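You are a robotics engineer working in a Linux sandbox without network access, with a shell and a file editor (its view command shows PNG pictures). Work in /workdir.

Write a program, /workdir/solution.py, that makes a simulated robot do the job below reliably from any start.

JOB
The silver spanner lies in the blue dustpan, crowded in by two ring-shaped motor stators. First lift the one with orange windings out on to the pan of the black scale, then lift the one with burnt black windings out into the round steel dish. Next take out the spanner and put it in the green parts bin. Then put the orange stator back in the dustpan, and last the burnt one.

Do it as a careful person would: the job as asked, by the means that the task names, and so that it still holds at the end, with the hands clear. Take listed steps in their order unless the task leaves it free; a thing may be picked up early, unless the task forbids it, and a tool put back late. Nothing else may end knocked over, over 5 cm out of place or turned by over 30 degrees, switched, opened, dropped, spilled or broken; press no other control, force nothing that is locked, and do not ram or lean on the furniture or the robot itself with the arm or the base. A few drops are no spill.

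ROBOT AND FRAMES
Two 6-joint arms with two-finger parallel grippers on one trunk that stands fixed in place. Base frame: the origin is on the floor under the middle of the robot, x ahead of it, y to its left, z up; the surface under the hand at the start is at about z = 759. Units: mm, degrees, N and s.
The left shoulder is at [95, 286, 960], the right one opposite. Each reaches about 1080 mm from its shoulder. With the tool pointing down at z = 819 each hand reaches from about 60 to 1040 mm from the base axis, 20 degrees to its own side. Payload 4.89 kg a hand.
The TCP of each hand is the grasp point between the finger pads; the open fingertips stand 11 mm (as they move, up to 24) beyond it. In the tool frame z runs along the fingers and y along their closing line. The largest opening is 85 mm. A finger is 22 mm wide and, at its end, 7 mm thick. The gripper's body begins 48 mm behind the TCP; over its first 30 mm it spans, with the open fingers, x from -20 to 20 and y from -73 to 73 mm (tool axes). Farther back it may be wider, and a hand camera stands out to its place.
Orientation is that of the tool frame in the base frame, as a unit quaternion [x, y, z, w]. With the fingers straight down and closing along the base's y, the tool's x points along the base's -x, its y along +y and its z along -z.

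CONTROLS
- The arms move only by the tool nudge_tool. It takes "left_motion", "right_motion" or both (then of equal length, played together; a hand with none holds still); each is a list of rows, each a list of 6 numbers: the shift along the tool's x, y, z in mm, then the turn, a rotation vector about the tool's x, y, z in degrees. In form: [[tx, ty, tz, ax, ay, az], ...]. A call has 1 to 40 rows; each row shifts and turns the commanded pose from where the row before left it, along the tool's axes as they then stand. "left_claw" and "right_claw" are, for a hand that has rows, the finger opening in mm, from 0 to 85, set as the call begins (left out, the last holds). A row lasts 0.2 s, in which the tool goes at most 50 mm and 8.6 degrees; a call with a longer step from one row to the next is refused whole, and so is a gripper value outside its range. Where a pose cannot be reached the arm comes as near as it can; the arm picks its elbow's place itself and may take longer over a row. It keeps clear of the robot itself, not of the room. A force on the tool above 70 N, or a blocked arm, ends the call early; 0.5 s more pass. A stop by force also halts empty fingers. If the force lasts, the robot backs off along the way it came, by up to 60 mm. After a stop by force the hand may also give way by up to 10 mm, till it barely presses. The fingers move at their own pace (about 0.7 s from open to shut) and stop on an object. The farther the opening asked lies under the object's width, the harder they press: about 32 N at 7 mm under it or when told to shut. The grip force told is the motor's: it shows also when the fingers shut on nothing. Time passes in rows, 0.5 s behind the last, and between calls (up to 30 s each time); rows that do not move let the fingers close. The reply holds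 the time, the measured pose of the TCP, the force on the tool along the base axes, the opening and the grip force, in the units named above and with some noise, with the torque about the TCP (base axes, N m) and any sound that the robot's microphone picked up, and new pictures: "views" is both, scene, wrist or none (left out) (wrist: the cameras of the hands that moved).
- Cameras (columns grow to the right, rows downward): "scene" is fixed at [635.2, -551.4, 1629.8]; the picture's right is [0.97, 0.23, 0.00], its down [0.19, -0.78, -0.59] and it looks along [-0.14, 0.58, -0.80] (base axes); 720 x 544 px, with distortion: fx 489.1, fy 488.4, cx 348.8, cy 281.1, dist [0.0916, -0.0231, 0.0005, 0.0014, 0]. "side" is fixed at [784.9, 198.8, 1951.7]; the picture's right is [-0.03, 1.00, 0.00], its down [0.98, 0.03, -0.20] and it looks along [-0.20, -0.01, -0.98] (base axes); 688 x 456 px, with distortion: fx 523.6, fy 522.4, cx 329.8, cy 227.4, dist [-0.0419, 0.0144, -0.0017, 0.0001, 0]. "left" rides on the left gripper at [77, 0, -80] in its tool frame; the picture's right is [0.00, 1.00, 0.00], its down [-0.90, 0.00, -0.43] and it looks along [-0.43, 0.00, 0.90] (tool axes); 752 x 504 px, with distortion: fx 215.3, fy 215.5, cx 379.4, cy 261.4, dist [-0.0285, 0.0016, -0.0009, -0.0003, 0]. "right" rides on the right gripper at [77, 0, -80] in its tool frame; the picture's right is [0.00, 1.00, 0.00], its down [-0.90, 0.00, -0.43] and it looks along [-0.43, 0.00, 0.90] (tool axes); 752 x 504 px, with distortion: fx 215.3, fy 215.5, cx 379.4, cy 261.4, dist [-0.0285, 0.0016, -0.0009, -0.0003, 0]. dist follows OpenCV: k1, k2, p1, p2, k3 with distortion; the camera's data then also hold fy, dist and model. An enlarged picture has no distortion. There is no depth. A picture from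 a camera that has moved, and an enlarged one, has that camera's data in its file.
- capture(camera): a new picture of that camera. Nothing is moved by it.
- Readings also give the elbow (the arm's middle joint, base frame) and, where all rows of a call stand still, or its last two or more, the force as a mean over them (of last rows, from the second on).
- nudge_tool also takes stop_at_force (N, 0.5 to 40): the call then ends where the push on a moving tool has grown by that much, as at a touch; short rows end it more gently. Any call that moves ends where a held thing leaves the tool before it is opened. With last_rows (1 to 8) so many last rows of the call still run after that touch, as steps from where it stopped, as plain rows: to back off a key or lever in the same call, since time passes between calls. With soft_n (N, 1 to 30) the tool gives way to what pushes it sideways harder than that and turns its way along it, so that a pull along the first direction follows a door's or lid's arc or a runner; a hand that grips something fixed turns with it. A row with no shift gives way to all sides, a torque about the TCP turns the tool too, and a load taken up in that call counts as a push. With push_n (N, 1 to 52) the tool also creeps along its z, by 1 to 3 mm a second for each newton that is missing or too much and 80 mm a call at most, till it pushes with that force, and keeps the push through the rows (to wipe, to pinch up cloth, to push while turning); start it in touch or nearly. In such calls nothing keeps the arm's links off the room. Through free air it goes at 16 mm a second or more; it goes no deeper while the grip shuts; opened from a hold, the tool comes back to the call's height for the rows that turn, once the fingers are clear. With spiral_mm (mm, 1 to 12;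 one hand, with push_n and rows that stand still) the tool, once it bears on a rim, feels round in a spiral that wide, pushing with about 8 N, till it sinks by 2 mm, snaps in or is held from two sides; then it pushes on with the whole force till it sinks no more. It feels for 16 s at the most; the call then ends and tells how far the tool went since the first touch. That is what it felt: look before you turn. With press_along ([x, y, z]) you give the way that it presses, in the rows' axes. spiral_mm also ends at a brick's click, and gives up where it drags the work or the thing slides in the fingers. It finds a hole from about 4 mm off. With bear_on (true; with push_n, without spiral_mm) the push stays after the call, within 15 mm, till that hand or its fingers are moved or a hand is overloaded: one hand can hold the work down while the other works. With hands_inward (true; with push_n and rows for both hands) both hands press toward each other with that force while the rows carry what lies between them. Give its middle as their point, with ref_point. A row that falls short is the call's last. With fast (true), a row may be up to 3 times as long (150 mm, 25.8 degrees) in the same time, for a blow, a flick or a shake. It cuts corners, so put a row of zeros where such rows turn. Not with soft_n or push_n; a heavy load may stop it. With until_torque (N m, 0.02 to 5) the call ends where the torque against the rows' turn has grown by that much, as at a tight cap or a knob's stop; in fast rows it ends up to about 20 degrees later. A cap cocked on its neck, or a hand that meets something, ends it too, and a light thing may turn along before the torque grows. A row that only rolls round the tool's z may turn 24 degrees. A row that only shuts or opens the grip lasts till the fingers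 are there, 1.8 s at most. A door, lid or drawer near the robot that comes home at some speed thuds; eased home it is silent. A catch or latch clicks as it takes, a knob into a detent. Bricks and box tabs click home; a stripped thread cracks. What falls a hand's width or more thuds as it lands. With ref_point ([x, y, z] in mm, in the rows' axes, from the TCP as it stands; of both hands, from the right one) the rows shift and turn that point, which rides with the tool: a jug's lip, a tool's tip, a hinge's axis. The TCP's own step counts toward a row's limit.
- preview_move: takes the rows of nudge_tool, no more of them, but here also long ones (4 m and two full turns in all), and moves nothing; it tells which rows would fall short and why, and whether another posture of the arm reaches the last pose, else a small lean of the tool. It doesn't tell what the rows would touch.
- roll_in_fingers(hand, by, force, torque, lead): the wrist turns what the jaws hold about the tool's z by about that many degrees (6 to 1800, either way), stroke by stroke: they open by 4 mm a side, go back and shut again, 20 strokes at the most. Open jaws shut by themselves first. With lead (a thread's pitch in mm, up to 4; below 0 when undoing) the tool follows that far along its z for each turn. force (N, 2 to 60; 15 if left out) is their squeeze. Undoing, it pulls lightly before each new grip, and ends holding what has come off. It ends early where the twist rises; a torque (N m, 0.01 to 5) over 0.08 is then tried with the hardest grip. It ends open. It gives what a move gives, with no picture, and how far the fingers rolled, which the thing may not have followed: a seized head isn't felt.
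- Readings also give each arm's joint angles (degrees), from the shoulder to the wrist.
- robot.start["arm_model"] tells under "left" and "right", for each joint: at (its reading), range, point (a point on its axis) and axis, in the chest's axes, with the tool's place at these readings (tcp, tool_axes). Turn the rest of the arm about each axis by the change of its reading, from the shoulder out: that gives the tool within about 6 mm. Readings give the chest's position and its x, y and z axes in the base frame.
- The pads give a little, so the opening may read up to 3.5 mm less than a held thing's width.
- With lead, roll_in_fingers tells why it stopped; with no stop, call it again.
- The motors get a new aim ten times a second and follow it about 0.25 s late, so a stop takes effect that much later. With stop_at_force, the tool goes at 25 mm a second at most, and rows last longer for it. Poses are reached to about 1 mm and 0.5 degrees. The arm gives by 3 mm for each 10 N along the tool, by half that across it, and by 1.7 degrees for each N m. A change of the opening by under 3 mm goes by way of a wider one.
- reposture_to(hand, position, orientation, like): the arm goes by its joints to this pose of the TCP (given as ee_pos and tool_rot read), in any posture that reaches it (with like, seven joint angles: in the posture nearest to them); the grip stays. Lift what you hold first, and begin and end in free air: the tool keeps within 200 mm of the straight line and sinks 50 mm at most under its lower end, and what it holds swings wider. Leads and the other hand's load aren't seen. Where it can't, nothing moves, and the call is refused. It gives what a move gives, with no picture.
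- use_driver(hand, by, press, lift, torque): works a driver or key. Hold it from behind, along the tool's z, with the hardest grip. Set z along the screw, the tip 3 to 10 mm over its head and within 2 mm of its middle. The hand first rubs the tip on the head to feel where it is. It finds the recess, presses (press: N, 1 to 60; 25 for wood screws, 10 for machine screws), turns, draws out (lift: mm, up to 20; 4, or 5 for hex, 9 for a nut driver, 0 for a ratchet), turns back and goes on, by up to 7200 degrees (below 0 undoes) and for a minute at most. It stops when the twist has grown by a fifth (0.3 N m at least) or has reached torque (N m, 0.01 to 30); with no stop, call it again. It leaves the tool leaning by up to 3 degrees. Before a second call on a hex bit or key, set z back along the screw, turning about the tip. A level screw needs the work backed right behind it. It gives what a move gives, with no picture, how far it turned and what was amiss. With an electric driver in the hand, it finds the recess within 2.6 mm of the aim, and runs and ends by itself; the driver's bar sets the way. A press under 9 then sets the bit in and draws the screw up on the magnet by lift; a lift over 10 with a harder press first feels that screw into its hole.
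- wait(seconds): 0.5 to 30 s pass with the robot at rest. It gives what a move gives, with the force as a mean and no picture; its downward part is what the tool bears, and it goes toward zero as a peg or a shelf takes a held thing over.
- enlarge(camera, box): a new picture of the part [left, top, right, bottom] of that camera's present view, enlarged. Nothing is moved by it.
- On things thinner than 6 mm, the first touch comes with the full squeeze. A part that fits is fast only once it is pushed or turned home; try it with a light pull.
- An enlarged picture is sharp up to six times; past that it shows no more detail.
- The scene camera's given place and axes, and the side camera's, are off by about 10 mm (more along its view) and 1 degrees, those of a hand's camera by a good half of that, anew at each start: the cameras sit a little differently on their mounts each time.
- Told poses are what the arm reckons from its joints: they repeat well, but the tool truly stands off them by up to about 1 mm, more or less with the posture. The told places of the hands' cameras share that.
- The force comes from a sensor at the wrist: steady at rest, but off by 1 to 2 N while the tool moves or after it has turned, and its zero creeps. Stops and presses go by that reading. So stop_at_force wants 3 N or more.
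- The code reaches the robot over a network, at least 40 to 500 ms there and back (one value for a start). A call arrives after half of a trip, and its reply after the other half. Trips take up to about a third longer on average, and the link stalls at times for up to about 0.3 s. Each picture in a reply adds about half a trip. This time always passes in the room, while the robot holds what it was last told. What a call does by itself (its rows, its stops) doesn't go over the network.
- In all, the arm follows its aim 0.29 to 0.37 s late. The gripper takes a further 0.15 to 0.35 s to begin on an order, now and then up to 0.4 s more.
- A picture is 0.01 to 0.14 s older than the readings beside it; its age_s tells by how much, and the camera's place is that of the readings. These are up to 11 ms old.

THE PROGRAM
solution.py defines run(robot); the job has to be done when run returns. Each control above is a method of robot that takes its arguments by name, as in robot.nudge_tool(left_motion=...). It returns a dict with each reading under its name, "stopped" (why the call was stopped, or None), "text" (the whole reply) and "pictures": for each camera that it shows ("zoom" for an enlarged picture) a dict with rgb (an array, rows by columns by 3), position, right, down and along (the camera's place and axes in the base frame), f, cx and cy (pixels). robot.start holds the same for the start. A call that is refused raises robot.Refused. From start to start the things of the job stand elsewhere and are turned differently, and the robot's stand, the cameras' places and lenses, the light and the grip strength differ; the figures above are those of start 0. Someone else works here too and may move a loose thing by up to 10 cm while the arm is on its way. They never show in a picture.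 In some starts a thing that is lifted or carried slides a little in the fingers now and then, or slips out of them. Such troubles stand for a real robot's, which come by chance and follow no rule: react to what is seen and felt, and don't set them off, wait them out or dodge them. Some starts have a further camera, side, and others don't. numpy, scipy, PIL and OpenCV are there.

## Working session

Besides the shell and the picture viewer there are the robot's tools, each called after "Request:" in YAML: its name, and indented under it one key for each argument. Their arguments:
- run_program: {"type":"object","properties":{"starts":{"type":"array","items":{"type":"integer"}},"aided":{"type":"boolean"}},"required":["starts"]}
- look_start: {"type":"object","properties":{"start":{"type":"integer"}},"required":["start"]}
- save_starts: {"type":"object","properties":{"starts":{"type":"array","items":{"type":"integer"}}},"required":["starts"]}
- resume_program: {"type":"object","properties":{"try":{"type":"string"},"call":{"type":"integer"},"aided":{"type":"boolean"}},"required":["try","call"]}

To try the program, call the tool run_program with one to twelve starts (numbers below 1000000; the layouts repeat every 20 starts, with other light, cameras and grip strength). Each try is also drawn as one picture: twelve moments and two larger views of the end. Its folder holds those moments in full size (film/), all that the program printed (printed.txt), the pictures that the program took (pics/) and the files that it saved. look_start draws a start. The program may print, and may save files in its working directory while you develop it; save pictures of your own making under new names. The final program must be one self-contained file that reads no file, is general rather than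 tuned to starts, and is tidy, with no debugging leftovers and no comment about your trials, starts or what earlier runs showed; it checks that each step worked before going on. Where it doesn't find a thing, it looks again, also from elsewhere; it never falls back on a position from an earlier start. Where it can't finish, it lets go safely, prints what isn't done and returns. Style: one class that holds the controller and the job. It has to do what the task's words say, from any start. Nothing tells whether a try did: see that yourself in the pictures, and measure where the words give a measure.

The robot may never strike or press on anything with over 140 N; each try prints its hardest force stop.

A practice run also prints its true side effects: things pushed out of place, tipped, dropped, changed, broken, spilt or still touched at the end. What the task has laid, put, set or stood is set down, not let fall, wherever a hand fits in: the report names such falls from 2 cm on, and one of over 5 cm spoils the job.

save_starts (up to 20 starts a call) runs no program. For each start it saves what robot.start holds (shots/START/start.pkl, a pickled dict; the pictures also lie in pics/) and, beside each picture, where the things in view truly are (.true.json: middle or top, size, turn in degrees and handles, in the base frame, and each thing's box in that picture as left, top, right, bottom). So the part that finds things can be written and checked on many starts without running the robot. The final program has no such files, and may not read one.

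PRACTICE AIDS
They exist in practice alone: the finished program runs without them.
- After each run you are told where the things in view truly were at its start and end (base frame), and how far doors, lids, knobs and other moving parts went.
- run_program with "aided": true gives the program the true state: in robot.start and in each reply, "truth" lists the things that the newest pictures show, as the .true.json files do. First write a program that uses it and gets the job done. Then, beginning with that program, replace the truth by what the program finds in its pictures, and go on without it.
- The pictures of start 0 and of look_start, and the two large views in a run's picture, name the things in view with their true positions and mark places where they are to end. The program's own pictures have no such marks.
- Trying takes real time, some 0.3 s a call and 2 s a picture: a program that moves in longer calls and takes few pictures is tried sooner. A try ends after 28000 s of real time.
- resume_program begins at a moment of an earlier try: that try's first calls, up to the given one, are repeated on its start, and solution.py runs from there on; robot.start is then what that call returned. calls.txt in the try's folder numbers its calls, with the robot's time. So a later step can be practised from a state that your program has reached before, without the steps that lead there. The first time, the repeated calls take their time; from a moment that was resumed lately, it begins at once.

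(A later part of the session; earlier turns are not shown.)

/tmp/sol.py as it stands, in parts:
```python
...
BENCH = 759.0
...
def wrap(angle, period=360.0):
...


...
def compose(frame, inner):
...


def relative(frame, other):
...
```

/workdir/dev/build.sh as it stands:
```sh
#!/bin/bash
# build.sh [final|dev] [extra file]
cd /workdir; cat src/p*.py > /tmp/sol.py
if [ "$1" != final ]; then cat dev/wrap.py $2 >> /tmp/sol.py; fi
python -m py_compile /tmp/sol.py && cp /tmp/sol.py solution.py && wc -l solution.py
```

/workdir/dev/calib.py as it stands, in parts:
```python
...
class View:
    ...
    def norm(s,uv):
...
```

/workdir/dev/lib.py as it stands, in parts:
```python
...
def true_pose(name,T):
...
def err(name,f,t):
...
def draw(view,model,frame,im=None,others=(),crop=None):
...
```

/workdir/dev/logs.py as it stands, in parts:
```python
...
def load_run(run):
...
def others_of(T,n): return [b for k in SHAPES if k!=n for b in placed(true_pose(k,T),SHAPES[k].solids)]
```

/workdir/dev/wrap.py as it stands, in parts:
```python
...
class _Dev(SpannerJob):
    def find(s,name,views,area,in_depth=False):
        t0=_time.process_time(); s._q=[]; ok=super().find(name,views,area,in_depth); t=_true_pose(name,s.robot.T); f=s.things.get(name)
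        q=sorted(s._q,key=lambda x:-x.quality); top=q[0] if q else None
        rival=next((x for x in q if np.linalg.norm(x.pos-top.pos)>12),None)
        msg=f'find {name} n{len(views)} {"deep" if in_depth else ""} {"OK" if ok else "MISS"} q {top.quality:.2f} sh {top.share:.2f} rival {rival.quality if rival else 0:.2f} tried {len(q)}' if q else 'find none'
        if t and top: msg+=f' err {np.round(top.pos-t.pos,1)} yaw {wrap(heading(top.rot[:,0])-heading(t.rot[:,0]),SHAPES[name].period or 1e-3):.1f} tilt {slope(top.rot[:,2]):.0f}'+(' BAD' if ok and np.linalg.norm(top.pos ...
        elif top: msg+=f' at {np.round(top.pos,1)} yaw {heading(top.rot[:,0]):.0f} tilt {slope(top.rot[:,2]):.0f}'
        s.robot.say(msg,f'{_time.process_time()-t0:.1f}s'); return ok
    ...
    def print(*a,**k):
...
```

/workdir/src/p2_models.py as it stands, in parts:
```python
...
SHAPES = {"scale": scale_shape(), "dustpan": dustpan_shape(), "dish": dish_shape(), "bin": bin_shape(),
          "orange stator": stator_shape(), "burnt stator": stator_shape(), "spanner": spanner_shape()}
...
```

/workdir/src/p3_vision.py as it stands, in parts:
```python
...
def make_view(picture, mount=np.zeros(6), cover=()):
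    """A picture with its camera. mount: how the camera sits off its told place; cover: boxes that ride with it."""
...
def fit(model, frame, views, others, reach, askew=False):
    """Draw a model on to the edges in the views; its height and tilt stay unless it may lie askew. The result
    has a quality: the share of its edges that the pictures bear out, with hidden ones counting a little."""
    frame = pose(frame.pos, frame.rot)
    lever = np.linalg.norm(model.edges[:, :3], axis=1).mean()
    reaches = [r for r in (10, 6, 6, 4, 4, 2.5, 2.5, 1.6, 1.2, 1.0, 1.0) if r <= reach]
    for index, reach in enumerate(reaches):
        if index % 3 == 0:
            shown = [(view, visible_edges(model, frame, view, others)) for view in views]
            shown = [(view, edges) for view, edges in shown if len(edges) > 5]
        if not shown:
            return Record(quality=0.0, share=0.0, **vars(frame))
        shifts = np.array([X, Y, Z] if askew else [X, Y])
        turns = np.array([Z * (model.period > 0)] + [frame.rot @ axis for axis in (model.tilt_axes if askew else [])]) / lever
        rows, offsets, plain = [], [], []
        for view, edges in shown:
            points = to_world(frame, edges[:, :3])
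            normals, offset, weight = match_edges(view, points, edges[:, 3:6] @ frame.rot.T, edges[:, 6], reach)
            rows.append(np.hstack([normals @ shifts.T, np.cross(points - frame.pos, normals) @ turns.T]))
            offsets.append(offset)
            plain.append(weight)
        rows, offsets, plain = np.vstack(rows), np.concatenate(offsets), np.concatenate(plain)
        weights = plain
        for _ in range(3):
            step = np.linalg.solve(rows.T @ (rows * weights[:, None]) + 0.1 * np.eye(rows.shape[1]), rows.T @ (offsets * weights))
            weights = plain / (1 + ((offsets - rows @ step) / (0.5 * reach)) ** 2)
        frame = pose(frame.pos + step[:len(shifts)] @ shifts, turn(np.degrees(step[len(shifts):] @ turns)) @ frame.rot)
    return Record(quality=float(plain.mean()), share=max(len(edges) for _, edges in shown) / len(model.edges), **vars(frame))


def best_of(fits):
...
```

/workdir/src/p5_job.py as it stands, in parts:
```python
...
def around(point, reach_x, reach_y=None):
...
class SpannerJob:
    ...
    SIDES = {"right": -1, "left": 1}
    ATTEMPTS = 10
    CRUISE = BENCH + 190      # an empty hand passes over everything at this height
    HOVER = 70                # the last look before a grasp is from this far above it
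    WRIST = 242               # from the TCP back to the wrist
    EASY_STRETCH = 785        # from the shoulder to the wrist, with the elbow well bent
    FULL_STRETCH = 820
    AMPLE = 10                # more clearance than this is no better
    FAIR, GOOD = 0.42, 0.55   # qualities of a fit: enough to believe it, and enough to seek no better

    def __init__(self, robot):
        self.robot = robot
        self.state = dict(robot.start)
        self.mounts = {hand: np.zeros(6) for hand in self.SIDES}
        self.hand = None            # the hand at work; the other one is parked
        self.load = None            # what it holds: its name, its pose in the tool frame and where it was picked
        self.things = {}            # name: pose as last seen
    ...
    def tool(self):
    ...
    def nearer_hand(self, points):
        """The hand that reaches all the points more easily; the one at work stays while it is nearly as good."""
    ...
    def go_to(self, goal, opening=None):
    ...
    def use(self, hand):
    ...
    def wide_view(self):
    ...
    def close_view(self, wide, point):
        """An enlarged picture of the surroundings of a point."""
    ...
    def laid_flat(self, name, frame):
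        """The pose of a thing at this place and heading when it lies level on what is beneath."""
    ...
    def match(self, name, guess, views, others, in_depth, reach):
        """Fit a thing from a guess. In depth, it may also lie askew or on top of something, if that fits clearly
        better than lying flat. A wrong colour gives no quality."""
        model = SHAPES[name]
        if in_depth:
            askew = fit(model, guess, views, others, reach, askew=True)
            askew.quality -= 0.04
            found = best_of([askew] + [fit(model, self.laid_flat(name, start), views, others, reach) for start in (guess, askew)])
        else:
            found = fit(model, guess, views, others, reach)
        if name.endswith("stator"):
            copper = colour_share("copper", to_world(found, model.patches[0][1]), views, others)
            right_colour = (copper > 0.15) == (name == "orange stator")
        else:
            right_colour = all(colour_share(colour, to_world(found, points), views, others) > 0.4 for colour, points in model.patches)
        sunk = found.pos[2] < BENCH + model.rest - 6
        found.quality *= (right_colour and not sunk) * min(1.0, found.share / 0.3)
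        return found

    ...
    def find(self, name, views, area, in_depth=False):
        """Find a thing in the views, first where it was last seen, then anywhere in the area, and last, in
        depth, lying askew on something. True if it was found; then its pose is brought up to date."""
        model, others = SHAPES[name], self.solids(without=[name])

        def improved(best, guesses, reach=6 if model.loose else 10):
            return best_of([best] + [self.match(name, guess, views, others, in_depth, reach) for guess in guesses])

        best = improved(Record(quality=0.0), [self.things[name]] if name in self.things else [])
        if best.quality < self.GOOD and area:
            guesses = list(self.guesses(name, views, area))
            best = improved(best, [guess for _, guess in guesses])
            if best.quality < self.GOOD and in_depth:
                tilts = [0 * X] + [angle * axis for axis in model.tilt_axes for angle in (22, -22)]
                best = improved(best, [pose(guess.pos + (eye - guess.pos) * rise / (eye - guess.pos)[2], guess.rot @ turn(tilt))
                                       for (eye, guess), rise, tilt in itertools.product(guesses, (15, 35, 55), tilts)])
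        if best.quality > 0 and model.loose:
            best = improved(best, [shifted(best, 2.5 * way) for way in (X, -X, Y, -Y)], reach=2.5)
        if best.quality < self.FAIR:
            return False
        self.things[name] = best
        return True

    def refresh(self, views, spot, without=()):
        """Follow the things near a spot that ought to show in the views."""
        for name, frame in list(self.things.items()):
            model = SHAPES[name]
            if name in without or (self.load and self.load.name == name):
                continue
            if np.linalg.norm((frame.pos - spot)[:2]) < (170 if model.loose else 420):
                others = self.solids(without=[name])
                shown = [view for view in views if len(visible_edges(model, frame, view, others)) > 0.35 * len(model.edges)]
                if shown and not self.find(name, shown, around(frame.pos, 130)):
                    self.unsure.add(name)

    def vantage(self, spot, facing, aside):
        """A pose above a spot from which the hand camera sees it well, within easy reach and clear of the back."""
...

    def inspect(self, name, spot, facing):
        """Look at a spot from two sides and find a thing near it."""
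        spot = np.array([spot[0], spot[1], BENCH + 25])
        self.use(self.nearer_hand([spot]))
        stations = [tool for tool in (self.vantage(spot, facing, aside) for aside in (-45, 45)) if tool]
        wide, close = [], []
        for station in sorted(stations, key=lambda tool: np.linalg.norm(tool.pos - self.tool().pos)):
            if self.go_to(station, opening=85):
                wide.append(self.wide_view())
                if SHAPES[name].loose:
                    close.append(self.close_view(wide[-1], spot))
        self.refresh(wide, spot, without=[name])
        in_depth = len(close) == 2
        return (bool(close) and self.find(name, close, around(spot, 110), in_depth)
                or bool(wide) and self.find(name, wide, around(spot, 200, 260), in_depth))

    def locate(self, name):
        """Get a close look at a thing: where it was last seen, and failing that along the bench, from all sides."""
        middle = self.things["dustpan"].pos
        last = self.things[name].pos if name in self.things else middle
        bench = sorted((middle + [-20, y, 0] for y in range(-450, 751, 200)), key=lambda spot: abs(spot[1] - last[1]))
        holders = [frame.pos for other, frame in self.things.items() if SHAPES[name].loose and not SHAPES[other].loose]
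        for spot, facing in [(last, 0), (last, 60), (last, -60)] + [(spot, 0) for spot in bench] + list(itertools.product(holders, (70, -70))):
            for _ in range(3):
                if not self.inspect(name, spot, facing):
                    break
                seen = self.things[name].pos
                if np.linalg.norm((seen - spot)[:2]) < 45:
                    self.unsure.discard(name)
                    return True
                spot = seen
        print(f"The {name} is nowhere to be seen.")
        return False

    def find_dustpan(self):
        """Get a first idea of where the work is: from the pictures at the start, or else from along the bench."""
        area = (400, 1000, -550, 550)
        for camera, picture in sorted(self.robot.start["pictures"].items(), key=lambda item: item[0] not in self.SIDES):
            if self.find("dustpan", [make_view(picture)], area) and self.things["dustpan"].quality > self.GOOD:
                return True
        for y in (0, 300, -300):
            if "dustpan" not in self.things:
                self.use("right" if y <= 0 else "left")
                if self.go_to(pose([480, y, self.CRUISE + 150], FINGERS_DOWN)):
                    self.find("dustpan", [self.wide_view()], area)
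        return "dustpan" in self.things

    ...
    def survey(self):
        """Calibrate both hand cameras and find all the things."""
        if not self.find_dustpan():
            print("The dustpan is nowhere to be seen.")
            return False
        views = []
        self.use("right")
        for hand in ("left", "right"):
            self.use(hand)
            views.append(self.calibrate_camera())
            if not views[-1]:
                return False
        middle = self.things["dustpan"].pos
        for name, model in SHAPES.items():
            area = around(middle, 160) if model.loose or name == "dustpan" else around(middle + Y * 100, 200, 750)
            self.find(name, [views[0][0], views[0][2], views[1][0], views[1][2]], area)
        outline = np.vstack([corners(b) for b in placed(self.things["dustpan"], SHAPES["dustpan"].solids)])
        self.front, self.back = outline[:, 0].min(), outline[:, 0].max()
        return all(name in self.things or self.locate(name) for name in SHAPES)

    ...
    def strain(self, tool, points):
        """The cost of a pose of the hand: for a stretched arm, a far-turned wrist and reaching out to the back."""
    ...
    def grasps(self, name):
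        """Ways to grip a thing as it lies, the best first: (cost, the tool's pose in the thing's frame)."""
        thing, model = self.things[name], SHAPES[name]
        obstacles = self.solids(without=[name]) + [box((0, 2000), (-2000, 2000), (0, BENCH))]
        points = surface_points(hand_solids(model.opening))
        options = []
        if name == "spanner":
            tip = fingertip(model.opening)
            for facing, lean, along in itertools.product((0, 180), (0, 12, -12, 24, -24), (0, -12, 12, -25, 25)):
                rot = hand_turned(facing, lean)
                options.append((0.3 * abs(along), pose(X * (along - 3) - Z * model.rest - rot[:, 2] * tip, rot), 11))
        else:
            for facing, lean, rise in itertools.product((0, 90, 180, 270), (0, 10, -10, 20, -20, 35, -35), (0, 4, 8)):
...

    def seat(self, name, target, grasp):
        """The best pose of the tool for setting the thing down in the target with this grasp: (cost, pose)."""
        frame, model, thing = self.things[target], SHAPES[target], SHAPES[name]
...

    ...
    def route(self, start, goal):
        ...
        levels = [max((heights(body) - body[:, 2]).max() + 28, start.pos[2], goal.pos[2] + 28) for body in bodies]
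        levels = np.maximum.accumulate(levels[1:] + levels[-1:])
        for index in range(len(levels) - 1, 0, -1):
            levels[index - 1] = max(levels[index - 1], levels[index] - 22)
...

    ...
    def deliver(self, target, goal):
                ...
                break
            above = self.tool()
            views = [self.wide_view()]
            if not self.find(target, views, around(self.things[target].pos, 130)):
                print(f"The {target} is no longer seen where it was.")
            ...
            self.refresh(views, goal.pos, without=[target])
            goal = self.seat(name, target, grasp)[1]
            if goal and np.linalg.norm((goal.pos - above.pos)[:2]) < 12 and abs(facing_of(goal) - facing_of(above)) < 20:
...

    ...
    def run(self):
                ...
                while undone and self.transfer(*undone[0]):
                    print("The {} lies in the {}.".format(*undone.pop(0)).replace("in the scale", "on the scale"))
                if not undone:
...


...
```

```bash
cd /workdir; python - <<'E'
p='src/p3_vision.py'; s=open(p).read()
s=s.replace('''has a quality: the share of its edges that the pictures bear out, with hidden ones counting a little."""''','''has a quality: how well the pictures bear out its visible edges, and less if most edges are hidden."""''')
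s=s.replace("            return Record(quality=0.0, share=0.0, **vars(frame))","            return Record(quality=0.0, **vars(frame))")
s=s.replace('''    return Record(quality=float(plain.mean()), share=max(len(edges) for _, edges in shown) / len(model.edges), **vars(frame))
''','''    share = max(len(edges) for _, edges in shown) / len(model.edges)
    return Record(quality=float(plain.mean()) * min(1.0, share / (0.7 if model.loose else 0.3)), **vars(frame))
''')
open(p,'w').write(s)
p='src/p5_job.py'; s=open(p).read()
s=s.replace('''            askew.quality -= 0.04
''','''            askew.quality = askew.quality - 0.04 if askew.pos[2] > self.laid_flat(name, askew).pos[2] - 3 else 0.0
''')
s=s.replace('''        sunk = found.pos[2] < BENCH + model.rest - 6
        found.quality *= (right_colour and not sunk) * min(1.0, found.share / 0.3)
''','''        found.quality *= right_colour
''')
s=s.replace('''            best = improved(best, [guess for _, guess in guesses])
''','''            best = improved(best, [guess for _, guess in guesses])
''')
a=s.index('    def inspect(self'); b=s.index('    def find_dustpan')
s=s[:a]+'''    def inspect(self, name, spot, facing):
        """Look at a spot from two sides; if a thing seems to lie a little way off, go there and look again.
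        True once it is seen from right above, a loose thing in enlarged pictures."""
        for _ in range(3):
            spot = np.array([spot[0], spot[1], BENCH + 25])
            self.use(self.nearer_hand([spot]))
            stations = [tool for tool in (self.vantage(spot, facing, aside) for aside in (-45, 45)) if tool]
            wide, close = [], []
            for station in sorted(stations, key=lambda tool: np.linalg.norm(tool.pos - self.tool().pos)):
                if self.go_to(station, opening=85):
                    wide.append(self.wide_view())
                    if SHAPES[name].loose:
                        close.append(self.close_view(wide[-1], spot))
            self.refresh(wide, spot, without=[name])
            in_depth = len(close) == 2
            seen_close = bool(close) and self.find(name, close, around(spot, 110), in_depth)
            if not (seen_close or wide and self.find(name, wide, around(spot, 200, 260), in_depth)):
                return False
            if np.linalg.norm((self.things[name].pos - spot)[:2]) < 45:
                return seen_close or not close
            spot = self.things[name].pos
        return False

    def locate(self, name):
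        """Get a close look at a thing: where it was last seen, and failing that along the bench, from all sides."""
        middle = self.things["dustpan"].pos
        last = self.things[name].pos if name in self.things else middle
        bench = sorted((middle + [-20, y, 0] for y in range(-450, 751, 200)), key=lambda spot: abs(spot[1] - last[1]))
        holders = [frame.pos for other, frame in self.things.items() if SHAPES[name].loose and not SHAPES[other].loose]
        holders.sort(key=lambda spot: np.linalg.norm(spot - last))
        for spot, facing in ([(last, 0), (last, 60), (last, -60)] + [(spot, 0) for spot in holders[:2] + bench]
                             + list(itertools.product(holders, (70, -70)))):
            if self.inspect(name, spot, facing):
                self.unsure.discard(name)
                return True
        print(f"The {name} is nowhere to be seen.")
        return False

'''+s[b:]
s=s.replace('''            area = around(middle, 160) if model.loose or name == "dustpan" else around(middle + Y * 100, 200, 750)''','''            area = around(middle, 100) if model.loose or name == "dustpan" else around(middle + Y * 100, 200, 750)''')
s=s.replace('''    def seat(self, name, target, grasp):
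        """The best pose of the tool for setting the thing down in the target with this grasp: (cost, pose)."""''','''    def seat(self, name, target, grasp, planned=None):
        """The best pose of the tool for setting the thing down in the target with this grasp: (cost, pose).
        A planned pose is kept unless another is clearly better."""''')
s=s.replace('''        options = []
        for offset, yaw in''','''        options = [(self.strain(planned, points[::7]) - 6, planned)] if planned else []
        for offset, yaw in''')
s=s.replace('''            above = self.tool()
            views = [self.wide_view()]
            if not self.find(target, views, around(self.things[target].pos, 130)):''','''            above, views, within = self.tool(), [self.wide_view()], relative(self.things[target], goal)
            if not self.find(target, views, around(self.things[target].pos, 130)):''')
s=s.replace("goal = self.seat(name, target, grasp)[1]","goal = self.seat(name, target, grasp, compose(self.things[target], within))[1]")
s=s.replace('''        levels = np.maximum.accumulate(levels[1:] + levels[-1:])
''','''        levels = np.maximum.accumulate([max(levels[index:index + 4]) for index in range(len(levels))])
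''')
open(p,'w').write(s)
p='dev/wrap.py'; s=open(p).read()
s=s.replace(" sh {top.share:.2f}","")
open(p,'w').write(s)
E
grep -h "find bin" runs/008*/dev.txt | cut -c14-130 | awk '{print}' | sort -k6 | head -50
```

```text
find bin n2  OK q 0.59 sh 0.48 rival 0.46 tried 9 err [-0.2  2.7  0. ] yaw 0.4 tilt 0 0.9s
find bin n1  OK q 0.62 sh 0.57 rival 0.00 tried 1 err [-0.1 -0.8  0. ] yaw 0.1 tilt 0 0.0s
find bin n1  OK q 0.63 sh 0.53 rival 0.00 tried 1 err [2.4 0.9 0. ] yaw -0.1 tilt 0 0.0s
find bin n2  OK q 0.64 sh 0.65 rival 0.00 tried 1 err [-0.5  2.1  0. ] yaw 0.4 tilt 0 0.1s
find bin n1  OK q 0.65 sh 0.50 rival 0.00 tried 1 err [-2.1 -0.6  0. ] yaw -0.1 tilt 0 0.0s
find bin n4  OK q 0.66 sh 0.30 rival 0.45 tried 16 err [ 0.8 -0.8  0. ] yaw -0.0 tilt 0 2.7s
find bin n2  OK q 0.66 sh 0.59 rival 0.00 tried 1 err [0.3 0.5 0. ] yaw 0.2 tilt 0 0.1s
find bin n2  OK q 0.66 sh 0.59 rival 0.00 tried 1 err [0.4 0.5 0. ] yaw 0.2 tilt 0 0.1s
find bin n2  OK q 0.67 sh 0.73 rival 0.00 tried 1 err [-0.1  0.4  0. ] yaw -0.1 tilt 0 0.1s
find bin n2  OK q 0.67 sh 0.73 rival 0.00 tried 1 err [-1.9  0.6  0. ] yaw -0.5 tilt 0 0.1s
find bin n1  OK q 0.68 sh 0.41 rival 0.00 tried 1 err [-0.   0.9  0. ] yaw -0.7 tilt 0 0.0s
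find bin n4  OK q 0.68 sh 0.47 rival 0.45 tried 16 err [2.6 1.7 0. ] yaw -1.1 tilt 0 2.6s
find bin n1  OK q 0.68 sh 0.51 rival 0.00 tried 1 err [1.2 0.9 0. ] yaw 0.1 tilt 0 0.0s
find bin n2  OK q 0.68 sh 0.72 rival 0.00 tried 1 err [-0.1  0.3  0. ] yaw -0.1 tilt 0 0.1s
find bin n2  OK q 0.68 sh 0.73 rival 0.00 tried 1 err [-0.1  0.5  0. ] yaw -0.1 tilt 0 0.1s
find bin n2  OK q 0.68 sh 0.73 rival 0.00 tried 1 err [-2.1  0.6  0. ] yaw -0.5 tilt 0 0.1s
find bin n1  OK q 0.69 sh 0.53 rival 0.00 tried 1 err [-2.2  0.7  0. ] yaw -0.5 tilt 0 0.0s
find bin n2  OK q 0.69 sh 0.59 rival 0.00 tried 1 err [0.4 0.4 0. ] yaw 0.0 tilt 0 0.1s
find bin n1  OK q 0.70 sh 0.35 rival 0.00 tried 1 err [ 2.3 -0.6  0. ] yaw -1.2 tilt 0 0.0s
find bin n2  OK q 0.70 sh 0.52 rival 0.00 tried 1 err [0.5 1.  0. ] yaw 0.8 tilt 0 0.0s
find bin n2  OK q 0.70 sh 0.58 rival 0.00 tried 1 err [0.7 0.8 0. ] yaw 0.2 tilt 0 0.1s
find bin n4  OK q 0.70 sh 0.64 rival 0.53 tried 16 err [0.7 2.2 0. ] yaw -0.5 tilt 0 2.8s
find bin n2  OK q 0.70 sh 0.65 rival 0.00 tried 1 err [1.7 1.1 0. ] yaw 0.1 tilt 0 0.1s
find bin n2  OK q 0.70 sh 0.66 rival 0.00 tried 1 err [1.7 1.1 0. ] yaw -0.0 tilt 0 0.1s
find bin n1  OK q 0.71 sh 0.48 rival 0.00 tried 1 err [2.9 2.5 0. ] yaw 0.2 tilt 0 0.0s
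find bin n2  OK q 0.71 sh 0.52 rival 0.00 tried 1 err [0.6 1.4 0. ] yaw 0.7 tilt 0 0.1s
find bin n2  OK q 0.71 sh 0.53 rival 0.00 tried 1 err [0.5 1.5 0. ] yaw 0.9 tilt 0 0.1s
find bin n2  OK q 0.71 sh 0.58 rival 0.00 tried 1 err [1.8 1.3 0. ] yaw 0.7 tilt 0 0.1s
find bin n1  OK q 0.72 sh 0.48 rival 0.00 tried 1 err [2.2 2.3 0. ] yaw 0.2 tilt 0 0.0s
find bin n2  OK q 0.73 sh 0.58 rival 0.00 tried 1 err [ 2.  -0.5  0. ] yaw 0.5 tilt 0 0.0s
find bin n4  OK q 0.74 sh 0.41 rival 0.34 tried 16 err [1.2 1.1 0. ] yaw 0.1 tilt 0 2.4s
find bin n4  OK q 0.74 sh 0.46 rival 0.43 tried 16 err [ 2.3 -2.   0. ] yaw -0.7 tilt 0 2.7s
find bin n1  OK q 0.74 sh 0.48 rival 0.00 tried 1 err [2.8 2.5 0. ] yaw 0.2 tilt 0 0.0s
find bin n2  OK q 0.74 sh 0.58 rival 0.00 tried 1 err [ 1.9 -0.5  0. ] yaw 0.5 tilt 0 0.1s
find bin n4  OK q 0.74 sh 0.58 rival 0.53 tried 16 err [ 1.5 -1.3  0. ] yaw -0.5 tilt 0 2.4s
find bin n2  OK q 0.75 sh 0.64 rival 0.00 tried 1 err [0.5 1.3 0. ] yaw -0.4 tilt 0 0.0s
find bin n2  OK q 0.75 sh 0.69 rival 0.00 tried 1 err [0.9 0.9 0. ] yaw -0.3 tilt 0 0.1s
find bin n2  OK q 0.76 sh 0.45 rival 0.00 tried 1 err [1.8 0.8 0. ] yaw 0.3 tilt 0 0.1s
find bin n1  OK q 0.76 sh 0.51 rival 0.00 tried 1 err [-0.2  2.2  0. ] yaw -0.3 tilt 0 0.0s
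find bin n2  OK q 0.77 sh 0.45 rival 0.00 tried 1 err [1.6 1.1 0. ] yaw 0.2 tilt 0 0.1s
find bin n2  OK q 0.77 sh 0.46 rival 0.00 tried 1 err [1.5 0.6 0. ] yaw 0.3 tilt 0 0.1s
find bin n1  OK q 0.77 sh 0.50 rival 0.00 tried 1 err [0.  2.2 0. ] yaw -0.3 tilt 0 0.0s
find bin n2  OK q 0.77 sh 0.64 rival 0.00 tried 1 err [0.6 1.3 0. ] yaw -0.4 tilt 0 0.1s
find bin n2  OK q 0.78 sh 0.45 rival 0.00 tried 1 err [1.6 0.7 0. ] yaw 0.2 tilt 0 0.1s
find bin n1  OK q 0.78 sh 0.51 rival 0.00 tried 1 err [0.1 2.3 0. ] yaw -0.3 tilt 0 0.0s
find bin n1  OK q 0.80 sh 0.39 rival 0.00 tried 1 err [ 1.3 -0.8  0. ] yaw -0.5 tilt 0 0.0s
find bin n4  OK q 0.82 sh 0.30 rival 0.50 tried 16 err [-0.3 -0.   0. ] yaw 0.3 tilt 0 2.7s
find bin n4  OK q 0.82 sh 0.47 rival 0.42 tried 16 err [0.6 1.1 0. ] yaw 0.6 tilt 0 2.8s
find bin n1  OK q 0.83 sh 0.39 rival 0.00 tried 1 err [2.2 0.1 0. ] yaw -0.5 tilt 0 0.0s
find bin n1  OK q 0.84 sh 0.39 rival 0.00 tried 1 err [1.7 0.  0. ] yaw -0.4 tilt 0 0.0s
```

```bash
cd /workdir; python - <<'E'
p='src/p5_job.py'; s=open(p).read()
s=s.replace("        if best.quality < self.GOOD and area:\n","        if area:\n")
s=s.replace('''"""Find a thing in the views, first where it was last seen, then anywhere in the area, and last, in
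        depth, lying askew on something. True if it was found; then its pose is brought up to date."""''','''"""Find a thing in the views: where it was last seen, anywhere in the area, and, in depth, lying askew
        on something. True if it was found; then its pose is brought up to date."""''')
s=s.replace('''                if shown and not self.find(name, shown, around(frame.pos, 130)):
                    self.unsure.add(name)
''','''                if shown and not (self.find(name, shown, None) and self.things[name].quality > self.GOOD
                                  or self.find(name, shown, around(frame.pos, 130))):
                    self.unsure.add(name)
''')
s=s.replace("FAIR, GOOD = 0.42, 0.55 ","FAIR, GOOD = 0.42, 0.62 ")
s=s.replace('''        for camera, picture in sorted(self.robot.start["pictures"].items(), key=lambda item: item[0] not in self.SIDES):
            if self.find("dustpan", [make_view(picture)], area) and self.things["dustpan"].quality > self.GOOD:
                return True
''','''        sightings = [self.things.pop("dustpan") for picture in self.robot.start["pictures"].values()
                     if self.find("dustpan", [make_view(picture)], area)]
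        if sightings:
            self.things["dustpan"] = best_of(sightings)
''')
s=s.replace('''                    print("The {} lies in the {}.".format(*undone.pop(0)).replace("in the scale", "on the scale"))''','''                    print("Done: the {} to the {}.".format(*undone.pop(0)))''')
open(p,'w').write(s)
E
dev/build.sh dev
```

```text
1167 solution.py
```

Request:
run_program:
  starts: [103,110,102,111,114,116,118,119]
  aided: true

```text
start 103: the program ran to its end; ended at 318 s after 174 calls; force stops 0; side effects: none; picture: runs/009_start103/film.png
truly, at the start (base frame, mm): rewound stator middle [802.0, -17.0, 786.0], turned -90.0 degrees; scrap scale pan top [740.0, -317.0, 777.0], turned -90.0 degrees; burnt stator middle [702.0, -17.0, 786.0], turned -90.0 degrees; dish top [752.0, 243.0, 773.0], turned -90.0 degrees; spanner middle [752.0, -27.0, 768.0], turned -90.0 degrees; box for tested parts middle [836.0, 484.0, 821.0], turned -59.0 degrees; dustpan top [752.0, -17.0, 764.0], turned -90.0 degrees; steel parts dish middle [752.0, 243.0, 780.0], turned -90.0 degrees
truly, at the end (base frame, mm): rewound stator middle [803.0, -16.0, 786.0], turned -90.0 degrees; scrap scale pan top [740.0, -317.0, 777.0], turned -90.0 degrees; burnt stator middle [703.0, -17.0, 786.0], turned 90.0 degrees; dish top [752.0, 243.0, 773.0], turned -90.0 degrees; spanner middle [847.0, 564.0, 767.0], turned -149.0 degrees; box for tested parts middle [848.0, 567.0, 821.0], turned -60.0 degrees; dustpan top [752.0, -17.0, 764.0], turned -90.0 degrees; scrap scale tare button middle [636.0, -372.0, 778.0], slid to -0.0 (shut 0.0, open 2.0)
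truly, parts that move: scrap scale tare button slides from 0 (shut) to 2 (open) mm: -0 at the start, -0 to -0 on the way, -0 at the end; left front guard clip turns from 0 (shut) to 90 (open) degrees: 90 at the start, 90 to 90 on the way, 90 at the end; meter switch turns from 0 (shut) to 90 (open) degrees: 0 at the start, 0 to 0 on the way, 0 at the end; press ram slides from 0 (shut) to 44 (open) mm: -0 at the start, -0 to -0 on the way, -0 at the end
Done: the orange stator to the scale.
Done: the burnt stator to the dish.
Done: the spanner to the bin.
Done: the orange stator to the dustpan.
Done: the burnt stator to the dustpan.

start 110: the program ran to its end; ended at 388 s after 180 calls; force stops 0; side effects: none; picture: runs/009_start110/film.png
truly, at the start (base frame, mm): rewound stator middle [752.0, 44.0, 786.0], turned -90.0 degrees; scrap scale pan top [690.0, -256.0, 777.0], turned -90.0 degrees; burnt stator middle [652.0, 44.0, 786.0], turned -90.0 degrees; dish top [702.0, 304.0, 773.0], turned -90.0 degrees; spanner middle [702.0, 34.0, 768.0], turned -90.0 degrees; box for tested parts middle [720.0, 605.0, 821.0], turned 68.0 degrees; dustpan top [702.0, 44.0, 764.0], turned -90.0 degrees; steel parts dish middle [702.0, 304.0, 780.0], turned -90.0 degrees; scrap scale tare button middle [586.0, -311.0, 778.0], slid to -0.0 (shut 0.0, open 2.0); dustpan middle [702.0, 82.0, 791.0], turned -90.0 degrees
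truly, at the end (base frame, mm): rewound stator middle [754.0, 46.0, 786.0], turned -90.0 degrees; scrap scale pan top [690.0, -256.0, 777.0], turned -90.0 degrees; burnt stator middle [653.0, 45.0, 786.0], turned 179.0 degrees; dish top [702.0, 304.0, 773.0], turned -90.0 degrees; spanner middle [722.0, 606.0, 767.0], turned -21.0 degrees; box for tested parts middle [720.0, 605.0, 821.0], turned 68.0 degrees; dustpan top [702.0, 44.0, 764.0], turned -90.0 degrees; scrap scale tare button middle [586.0, -311.0, 778.0], slid to -0.0 (shut 0.0, open 2.0)
truly, parts that move: scrap scale tare button slides from 0 (shut) to 2 (open) mm: -0 at the start, -0 to -0 on the way, -0 at the end; meter switch turns from 0 (shut) to 90 (open) degrees: 0 at the start, 0 to 0 on the way, 0 at the end; left front guard clip turns from 0 (shut) to 90 (open) degrees: 90 at the start, 90 to 90 on the way, 90 at the end
Done: the orange stator to the scale.
Done: the burnt stator to the dish.
Done: the spanner to the bin.
Done: the orange stator to the dustpan.
Done: the burnt stator to the dustpan.

start 102: the program ran to its end; ended at 310 s after 174 calls; force stops 0; side effects: none; picture: runs/009_start102/film.png
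truly, at the start (base frame, mm): rewound stator middle [702.0, -117.0, 786.0], turned -90.0 degrees; scrap scale pan top [640.0, -417.0, 777.0], turned -90.0 degrees; burnt stator middle [602.0, -117.0, 786.0], turned -90.0 degrees; dish top [597.0, 228.0, 773.0], turned 167.0 degrees; spanner middle [652.0, -127.0, 768.0], turned -90.0 degrees; box for tested parts middle [769.0, 472.0, 823.0], turned 58.0 degrees; dustpan top [652.0, -117.0, 764.0], turned -90.0 degrees; dustpan middle [652.0, -79.0, 791.0], turned -90.0 degrees; steel parts dish middle [597.0, 228.0, 780.0], turned 167.0 degrees; scrap scale middle [622.0, -417.0, 768.0], turned -90.0 degrees; scrap scale tare button middle [536.0, -472.0, 778.0], slid to -0.0 (shut 0.0, open 2.0)
truly, at the end (base frame, mm): rewound stator middle [704.0, -114.0, 786.0], turned -90.0 degrees; scrap scale pan top [640.0, -417.0, 777.0], turned -90.0 degrees; burnt stator middle [603.0, -116.0, 786.0], turned -90.0 degrees; dish top [597.0, 228.0, 773.0], turned 167.0 degrees; spanner middle [767.0, 475.0, 768.0], turned -31.0 degrees; box for tested parts middle [769.0, 472.0, 823.0], turned 58.0 degrees; dustpan top [652.0, -117.0, 764.0], turned -90.0 degrees; scrap scale tare button middle [536.0, -472.0, 778.0], slid to -0.0 (shut 0.0, open 2.0); scrap scale middle [622.0, -417.0, 768.0], turned -90.0 degrees
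truly, parts that move: scrap scale tare button slides from 0 (shut) to 2 (open) mm: -0 at the start, -0 to -0 on the way, -0 at the end; meter switch turns from 0 (shut) to 90 (open) degrees: 0 at the start, 0 to 0 on the way, 0 at the end; left front guard clip turns from 0 (shut) to 90 (open) degrees: 90 at the start, 90 to 90 on the way, 90 at the end; press ram slides from 0 (shut) to 44 (open) mm: -0 at the start, -0 to -0 on the way, -0 at the end; press lever turns from 0 (shut) to 115 (open) degrees: -0 at the start, -0 to -0 on the way, -0 at the end
Done: the orange stator to the scale.
Done: the burnt stator to the dish.
Done: the spanner to the bin.
Done: the orange stator to the dustpan.
Done: the burnt stator to the dustpan.

start 111: the program ran to its end; ended at 419 s after 183 calls; force stops 0; side effects: none; picture: runs/009_start111/film.png
truly, at the start (base frame, mm): rewound stator middle [752.0, -121.0, 786.0], turned -90.0 degrees; scrap scale pan top [690.0, -421.0, 777.0], turned -90.0 degrees; burnt stator middle [652.0, -121.0, 786.0], turned -90.0 degrees; dish top [702.0, 139.0, 773.0], turned -90.0 degrees; spanner middle [702.0, -131.0, 768.0], turned -90.0 degrees; box for tested parts middle [702.0, 458.0, 821.0], turned 169.0 degrees; dustpan top [702.0, -121.0, 764.0], turned -90.0 degrees; steel parts dish middle [702.0, 139.0, 780.0], turned -90.0 degrees
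truly, at the end (base frame, mm): rewound stator middle [753.0, -121.0, 786.0], turned -90.0 degrees; scrap scale pan top [690.0, -421.0, 777.0], turned -90.0 degrees; burnt stator middle [653.0, -120.0, 786.0], turned -90.0 degrees; dish top [702.0, 139.0, 773.0], turned -90.0 degrees; spanner middle [703.0, 458.0, 767.0], turned -100.0 degrees; box for tested parts middle [702.0, 458.0, 821.0], turned 169.0 degrees; dustpan top [702.0, -122.0, 764.0], turned -90.0 degrees; scrap scale tare button middle [586.0, -476.0, 778.0], slid to -0.0 (shut 0.0, open 2.0); scrap scale middle [672.0, -421.0, 768.0], turned -90.0 degrees
truly, parts that move: scrap scale tare button slides from 0 (shut) to 2 (open) mm: -0 at the start, -0 to -0 on the way, -0 at the end; meter switch turns from 0 (shut) to 90 (open) degrees: 0 at the start, 0 to 0 on the way, 0 at the end; left front guard clip turns from 0 (shut) to 90 (open) degrees: 90 at the start, 90 to 90 on the way, 90 at the end; press ram slides from 0 (shut) to 44 (open) mm: -0 at the start, -0 to -0 on the way, -0 at the end
Done: the orange stator to the scale.
Done: the burnt stator to the dish.
Done: the spanner to the bin.
Done: the orange stator to the dustpan.
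Done: the burnt stator to the dustpan.

start 114: the program ran to its end; ended at 339 s after 169 calls; force stops 0; side effects: none; picture: runs/009_start114/film.png
truly, at the start (base frame, mm): rewound stator middle [672.0, -130.0, 786.0], turned -90.0 degrees; scrap scale pan top [610.0, -430.0, 777.0], turned -90.0 degrees; burnt stator middle [572.0, -130.0, 786.0], turned -90.0 degrees; dish top [622.0, 130.0, 773.0], turned -90.0 degrees; spanner middle [622.0, -140.0, 768.0], turned -90.0 degrees; box for tested parts middle [588.0, 388.0, 821.0], turned -127.0 degrees; dustpan top [622.0, -130.0, 764.0], turned -90.0 degrees; steel parts dish middle [622.0, 130.0, 780.0], turned -90.0 degrees; scrap scale middle [592.0, -430.0, 768.0], turned -90.0 degrees; scrap scale tare button middle [506.0, -485.0, 778.0], slid to -0.0 (shut 0.0, open 2.0); dustpan middle [622.0, -93.0, 791.0], turned -90.0 degrees
truly, at the end (base frame, mm): rewound stator middle [674.0, -130.0, 786.0], turned -90.0 degrees; scrap scale pan top [610.0, -430.0, 777.0], turned -90.0 degrees; burnt stator middle [572.0, -129.0, 786.0], turned -90.0 degrees; dish top [622.0, 130.0, 773.0], turned -90.0 degrees; spanner middle [590.0, 388.0, 767.0], turned -36.0 degrees; box for tested parts middle [588.0, 388.0, 821.0], turned -127.0 degrees; dustpan top [622.0, -130.0, 764.0], turned -90.0 degrees; scrap scale tare button middle [506.0, -485.0, 778.0], slid to -0.0 (shut 0.0, open 2.0); scrap scale middle [592.0, -430.0, 768.0], turned -90.0 degrees
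truly, parts that move: scrap scale tare button slides from 0 (shut) to 2 (open) mm: -0 at the start, -0 to -0 on the way, -0 at the end; meter switch turns from 0 (shut) to 90 (open) degrees: 0 at the start, 0 to 0 on the way, 0 at the end; left front guard clip turns from 0 (shut) to 90 (open) degrees: 90 at the start, 90 to 90 on the way, 90 at the end
Done: the orange stator to the scale.
Done: the burnt stator to the dish.
Done: the spanner to the bin.
Done: the orange stator to the dustpan.
Done: the burnt stator to the dustpan.

start 116: the program ran to its end; ended at 383 s after 170 calls; force stops 0; side effects: none; picture: runs/009_start116/film.png
truly, at the start (base frame, mm): rewound stator middle [802.0, 64.0, 786.0], turned -90.0 degrees; scrap scale pan top [740.0, -236.0, 777.0], turned -90.0 degrees; burnt stator middle [702.0, 64.0, 786.0], turned -90.0 degrees; dish top [752.0, 324.0, 773.0], turned -90.0 degrees; spanner middle [752.0, 54.0, 768.0], turned -90.0 degrees; box for tested parts middle [684.0, 555.0, 821.0], turned -152.0 degrees; dustpan top [752.0, 64.0, 764.0], turned -90.0 degrees; scrap scale tare button middle [636.0, -291.0, 778.0], slid to -0.0 (shut 0.0, open 2.0); scrap scale middle [722.0, -236.0, 768.0], turned -90.0 degrees
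truly, at the end (base frame, mm): rewound stator middle [802.0, 64.0, 786.0], turned -90.0 degrees; scrap scale pan top [740.0, -236.0, 777.0], turned -90.0 degrees; burnt stator middle [704.0, 64.0, 786.0], turned -91.0 degrees; dish top [752.0, 324.0, 773.0], turned -90.0 degrees; spanner middle [687.0, 553.0, 767.0], turned -62.0 degrees; box for tested parts middle [684.0, 555.0, 821.0], turned -152.0 degrees; dustpan top [752.0, 64.0, 764.0], turned -90.0 degrees
truly, parts that move: scrap scale tare button slides from 0 (shut) to 2 (open) mm: -0 at the start, -0 to -0 on the way, -0 at the end; left front guard clip turns from 0 (shut) to 90 (open) degrees: 90 at the start, 90 to 90 on the way, 90 at the end; meter switch turns from 0 (shut) to 90 (open) degrees: 0 at the start, 0 to 0 on the way, 0 at the end
Done: the orange stator to the scale.
Done: the burnt stator to the dish.
Done: the spanner to the bin.
Done: the orange stator to the dustpan.
Done: the burnt stator to the dustpan.

start 118: the program ran to its end; ended at 404 s after 192 calls; force stops 0; side effects: none; picture: runs/009_start118/film.png
truly, at the start (base frame, mm): rewound stator middle [802.0, 9.0, 786.0], turned -90.0 degrees; scrap scale pan top [740.0, -291.0, 777.0], turned -90.0 degrees; burnt stator middle [702.0, 9.0, 786.0], turned -90.0 degrees; dish top [764.0, 345.0, 773.0], turned -79.0 degrees; spanner middle [752.0, -1.0, 768.0], turned -90.0 degrees; box for tested parts middle [803.0, 583.0, 821.0], turned 131.0 degrees; dustpan top [752.0, 9.0, 764.0], turned -90.0 degrees; scrap scale tare button middle [636.0, -346.0, 778.0], slid to -0.0 (shut 0.0, open 2.0); scrap scale middle [722.0, -291.0, 768.0], turned -90.0 degrees
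truly, at the end (base frame, mm): rewound stator middle [803.0, 10.0, 786.0], turned -90.0 degrees; scrap scale pan top [740.0, -291.0, 777.0], turned -90.0 degrees; burnt stator middle [703.0, 9.0, 786.0], turned -90.0 degrees; dish top [764.0, 345.0, 773.0], turned -79.0 degrees; spanner middle [802.0, 581.0, 767.0], turned -138.0 degrees; box for tested parts middle [803.0, 583.0, 821.0], turned 131.0 degrees; dustpan top [752.0, 9.0, 764.0], turned -90.0 degrees; scrap scale tare button middle [636.0, -346.0, 778.0], slid to -0.0 (shut 0.0, open 2.0)
truly, parts that move: scrap scale tare button slides from 0 (shut) to 2 (open) mm: -0 at the start, -0 to -0 on the way, -0 at the end; left front guard clip turns from 0 (shut) to 90 (open) degrees: 90 at the start, 90 to 90 on the way, 90 at the end; meter switch turns from 0 (shut) to 90 (open) degrees: 0 at the start, 0 to 0 on the way, 0 at the end; press ram slides from 0 (shut) to 44 (open) mm: -0 at the start, -0 to -0 on the way, -0 at the end
Done: the orange stator to the scale.
Done: the burnt stator to the dish.
Done: the spanner to the bin.
The orange stator is no longer seen where it was.
The orange stator is no longer seen where it was.
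Done: the orange stator to the dustpan.
Done: the burnt stator to the dustpan.

start 119: the program ran to its end; ended at 366 s after 170 calls; force stops 0; side effects: none; picture: runs/009_start119/film.png
truly, at the start (base frame, mm): rewound stator middle [752.0, 83.0, 786.0], turned -90.0 degrees; scrap scale pan top [690.0, -217.0, 777.0], turned -90.0 degrees; burnt stator middle [652.0, 83.0, 786.0], turned -90.0 degrees; dish top [702.0, 343.0, 773.0], turned -90.0 degrees; spanner middle [702.0, 73.0, 768.0], turned -90.0 degrees; box for tested parts middle [725.0, 516.0, 821.0], turned -90.0 degrees; dustpan top [702.0, 83.0, 764.0], turned -90.0 degrees; scrap scale tare button middle [586.0, -272.0, 778.0], slid to -0.0 (shut 0.0, open 2.0); scrap scale middle [672.0, -217.0, 768.0], turned -90.0 degrees
truly, at the end (base frame, mm): rewound stator middle [752.0, 83.0, 786.0], turned -90.0 degrees; scrap scale pan top [690.0, -217.0, 777.0], turned -90.0 degrees; burnt stator middle [654.0, 81.0, 786.0], turned -90.0 degrees; dish top [702.0, 343.0, 773.0], turned -90.0 degrees; spanner middle [728.0, 514.0, 767.0], turned -179.0 degrees; box for tested parts middle [725.0, 516.0, 821.0], turned -90.0 degrees; dustpan top [702.0, 83.0, 764.0], turned -90.0 degrees
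truly, parts that move: scrap scale tare button slides from 0 (shut) to 2 (open) mm: -0 at the start, -0 to -0 on the way, -0 at the end; left front guard clip turns from 0 (shut) to 90 (open) degrees: 90 at the start, 90 to 90 on the way, 90 at the end; meter switch turns from 0 (shut) to 90 (open) degrees: 0 at the start, 0 to 0 on the way, 0 at the end; press ram slides from 0 (shut) to 44 (open) mm: -0 at the start, -0 to -0 on the way, -0 at the end
Done: the orange stator to the scale.
Done: the burnt stator to the dish.
Done: the spanner to the bin.
Done: the orange stator to the dustpan.
Done: the burnt stator to the dustpan.
```

```bash
cd /workdir; for s in 103 110 102 111 114 116 118 119; do echo ---$s; grep -E "BAD|MISS|EVENT|CRASH|SOUND" runs/009_start$s/dev.txt | grep -v "^\[  1 " | cut -c1-170 | head -14; done; grep -E "find orange|PRINT|plan" runs/009_start118/dev.txt | cut -c1-150 | sed -n 8,40p
```

```text
---103
[ 83  154.9] EVENT moved box for tested parts [836. 484. 821.] -> [848. 567. 821.] -60.0 0
[164  296.8] find scale n1  OK q 0.77 rival 0.00 tried 1 err [0.2 6.3 0. ] yaw -1.8 tilt 0 BAD 0.0s
---110
---102
[ 23   40.3] find bin n4  OK q 0.42 rival 0.36 tried 16 err [-29.3  36.    0. ] yaw -89.0 tilt 0 BAD 1.9s
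[ 82  143.2] find bin n1  MISS q 0.40 rival 0.00 tried 1 err [-22.2  49.1   0. ] yaw -88.8 tilt 0 0.0s
[ 82  143.2] find bin n1  OK q 0.45 rival 0.45 tried 5 err [-44.7   3.9   0. ] yaw -86.0 tilt 0 BAD 0.2s
[164  288.0] find scale n1  OK q 0.79 rival 0.00 tried 1 err [-1.5  6.9  0. ] yaw -1.6 tilt 0 BAD 0.0s
---111
---114
[159  315.6] find scale n1  OK q 0.75 rival 0.00 tried 1 err [-2.3  5.9  0. ] yaw -1.6 tilt 0 BAD 0.0s
---116
---118
[ 74  168.4] find dustpan n1  OK q 0.85 rival 0.00 tried 1 err [-6.3  4.7  0. ] yaw -2.1 tilt 0 BAD 0.0s
[131  286.8] find orange stator n1  MISS q 0.00 rival 0.00 tried 1 err [-0.8  0.6  0.4] yaw 0.1 tilt 0 0.1s
[141  299.8] find orange stator n1  MISS q 0.00 rival 0.00 tried 1 err [-0.6  0.9  0.4] yaw 0.1 tilt 0 0.1s
[182  379.6] find scale n1  OK q 0.72 rival 0.00 tried 1 err [-1.8  6.8  0. ] yaw -1.7 tilt 0 BAD 0.0s
---119
[ 84  183.8] PRINT Done: the burnt stator to the dish.
[ 97  212.9] plan spanner bin left grasp [-3. -0. 18.] facing 90 slope 0 -> seat [800. 582. 786.] facing 41 cost 4.6 1.9s
[116  256.8] PRINT Done: the spanner to the bin.
[127  280.1] find orange stator n2 deep OK q 0.76 rival 0.00 tried 13 err [-0.7  1.   0.4] yaw 0.1 tilt 0 2.9s
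[128  280.1] plan orange stator dustpan right grasp [0. 0. 0.] facing 0 slope 0 -> seat [801.   9. 785.] facing -0 cost 1.9 0.3s
[131  286.8] find orange stator n1  MISS q 0.00 rival 0.00 tried 1 err [-0.8  0.6  0.4] yaw 0.1 tilt 0 0.1s
[131  286.8] PRINT The orange stator is no longer seen where it was.
[137  292.9] find orange stator n2 deep OK q 0.76 rival 0.00 tried 13 err [-0.7  0.9  0.4] yaw 0.1 tilt 0 2.9s
[138  292.9] plan orange stator dustpan right grasp [0. 0. 0.] facing 0 slope 0 -> seat [801.   9. 785.] facing -0 cost 1.8 0.3s
[141  299.8] find orange stator n1  MISS q 0.00 rival 0.00 tried 1 err [-0.6  0.9  0.4] yaw 0.1 tilt 0 0.1s
[141  299.8] PRINT The orange stator is no longer seen where it was.
[147  305.9] find orange stator n2 deep OK q 0.77 rival 0.00 tried 13 err [-0.6  0.9  0.4] yaw -0.0 tilt 0 3.2s
[148  305.9] plan orange stator dustpan right grasp [0. 0. 0.] facing -0 slope 0 -> seat [802.   9. 785.] facing -0 cost 1.9 0.3s
[151  313.0] find orange stator n1  OK q 0.74 rival 0.00 tried 5 err [-0.8  0.7  0.4] yaw 0.1 tilt 0 0.2s
[167  348.6] find orange stator n2 deep OK q 0.73 rival 0.00 tried 13 err [-0.7  0.8 -0.6] yaw 0.1 tilt 0 2.8s
[167  348.6] PRINT Done: the orange stator to the dustpan.
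[174  358.9] plan burnt stator dustpan left grasp [0. 0. 0.] facing 0 slope 0 -> seat [702.  11. 785.] facing -0 cost 0.0 0.5s
[192  395.3] find orange stator n2  OK q 0.68 rival 0.00 tried 5 err [-1.2  0.2 -0.6] yaw -0.4 tilt 0 0.2s
[192  395.3] PRINT Done: the burnt stator to the dustpan.
```

```bash
cd /workdir; grep -E "find bin|plan spanner" runs/009_start102/dev.txt | cut -c1-150; python - <<'E'
import sys; sys.path.insert(0,'dev')
from logs import *
A=load_run('009_start102'); m=SHAPES['bin']
print(A[0].T['box for tested parts'])
ims=[]
W=[d for d in A if d.kind=='capture']
for d in [W[0],W[2]]+[d for d in W if 85<d.i<95][:2]:
    v=make_view(*d.args); t=true_pose('bin',d.T); f=fit(m,t,[v],others_of(d.T,'bin'),10); print(d.i,err('bin',f,t)); ims.append(draw(v,m,t))
cv2.imwrite('view/a.png',np.vstack([np.hstack(ims[:2]),np.hstack(ims[2:4])]))
E
```

```text
[ 23   40.3] find bin n4  OK q 0.42 rival 0.36 tried 16 err [-29.3  36.    0. ] yaw -89.0 tilt 0 BAD 1.9s
[ 82  143.2] find bin n1  MISS q 0.40 rival 0.00 tried 1 err [-22.2  49.1   0. ] yaw -88.8 tilt 0 0.0s
[ 82  143.2] find bin n1  OK q 0.45 rival 0.45 tried 5 err [-44.7   3.9   0. ] yaw -86.0 tilt 0 BAD 0.2s
[ 86  150.9] find bin n2  OK q 0.64 rival 0.31 tried 9 err [2.6 1.7 0. ] yaw 0.2 tilt 0 0.9s
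[ 90  155.5] find bin n2  OK q 0.57 rival 0.46 tried 9 err [0.2 3.2 0. ] yaw 0.3 tilt 0 0.8s
[ 99  171.7] plan spanner bin left grasp [-3. -0. 18.] facing -90 slope 0 -> seat [772. 474. 786.] facing -32 cost 19.9 2.1s
[108  196.1] find bin n1  OK q 0.63 rival 0.57 tried 5 err [-2.4  2.6  0. ] yaw 0.4 tilt 0 0.2s
[118  210.5] find bin n2  OK q 0.56 rival 0.00 tried 1 err [0.2 3.4 0. ] yaw 0.4 tilt 0 0.1s
[118  210.5] find bin n2  OK q 0.57 rival 0.44 tried 9 err [0.2 3.4 0. ] yaw 0.4 tilt 0 0.8s
{'name': 'box for tested parts', 'centre': [769.0, 472.0, 823.0], 'size': [150.0, 235.0, 125.0], 'yaw': 58.0, 'tilt': 1, 'foot_top_z': [759.0, 887.0], 'handles': [[867.0, 412.0, 827.0]]}
4 d [0.64 4.96 0.  ] yaw   0.1 tilt  0.0 q 0.65 sh 0.00
8 d [-1.48 -2.62  0.  ] yaw  -1.0 tilt  0.0 q 0.26 sh 0.00
86 d [ 5.1  -0.46  0.  ] yaw   0.1 tilt  0.0 q 0.67 sh 0.00
88 d [-2.06  3.61  0.  ] yaw  -0.1 tilt  0.0 q 0.63 sh 0.00
```

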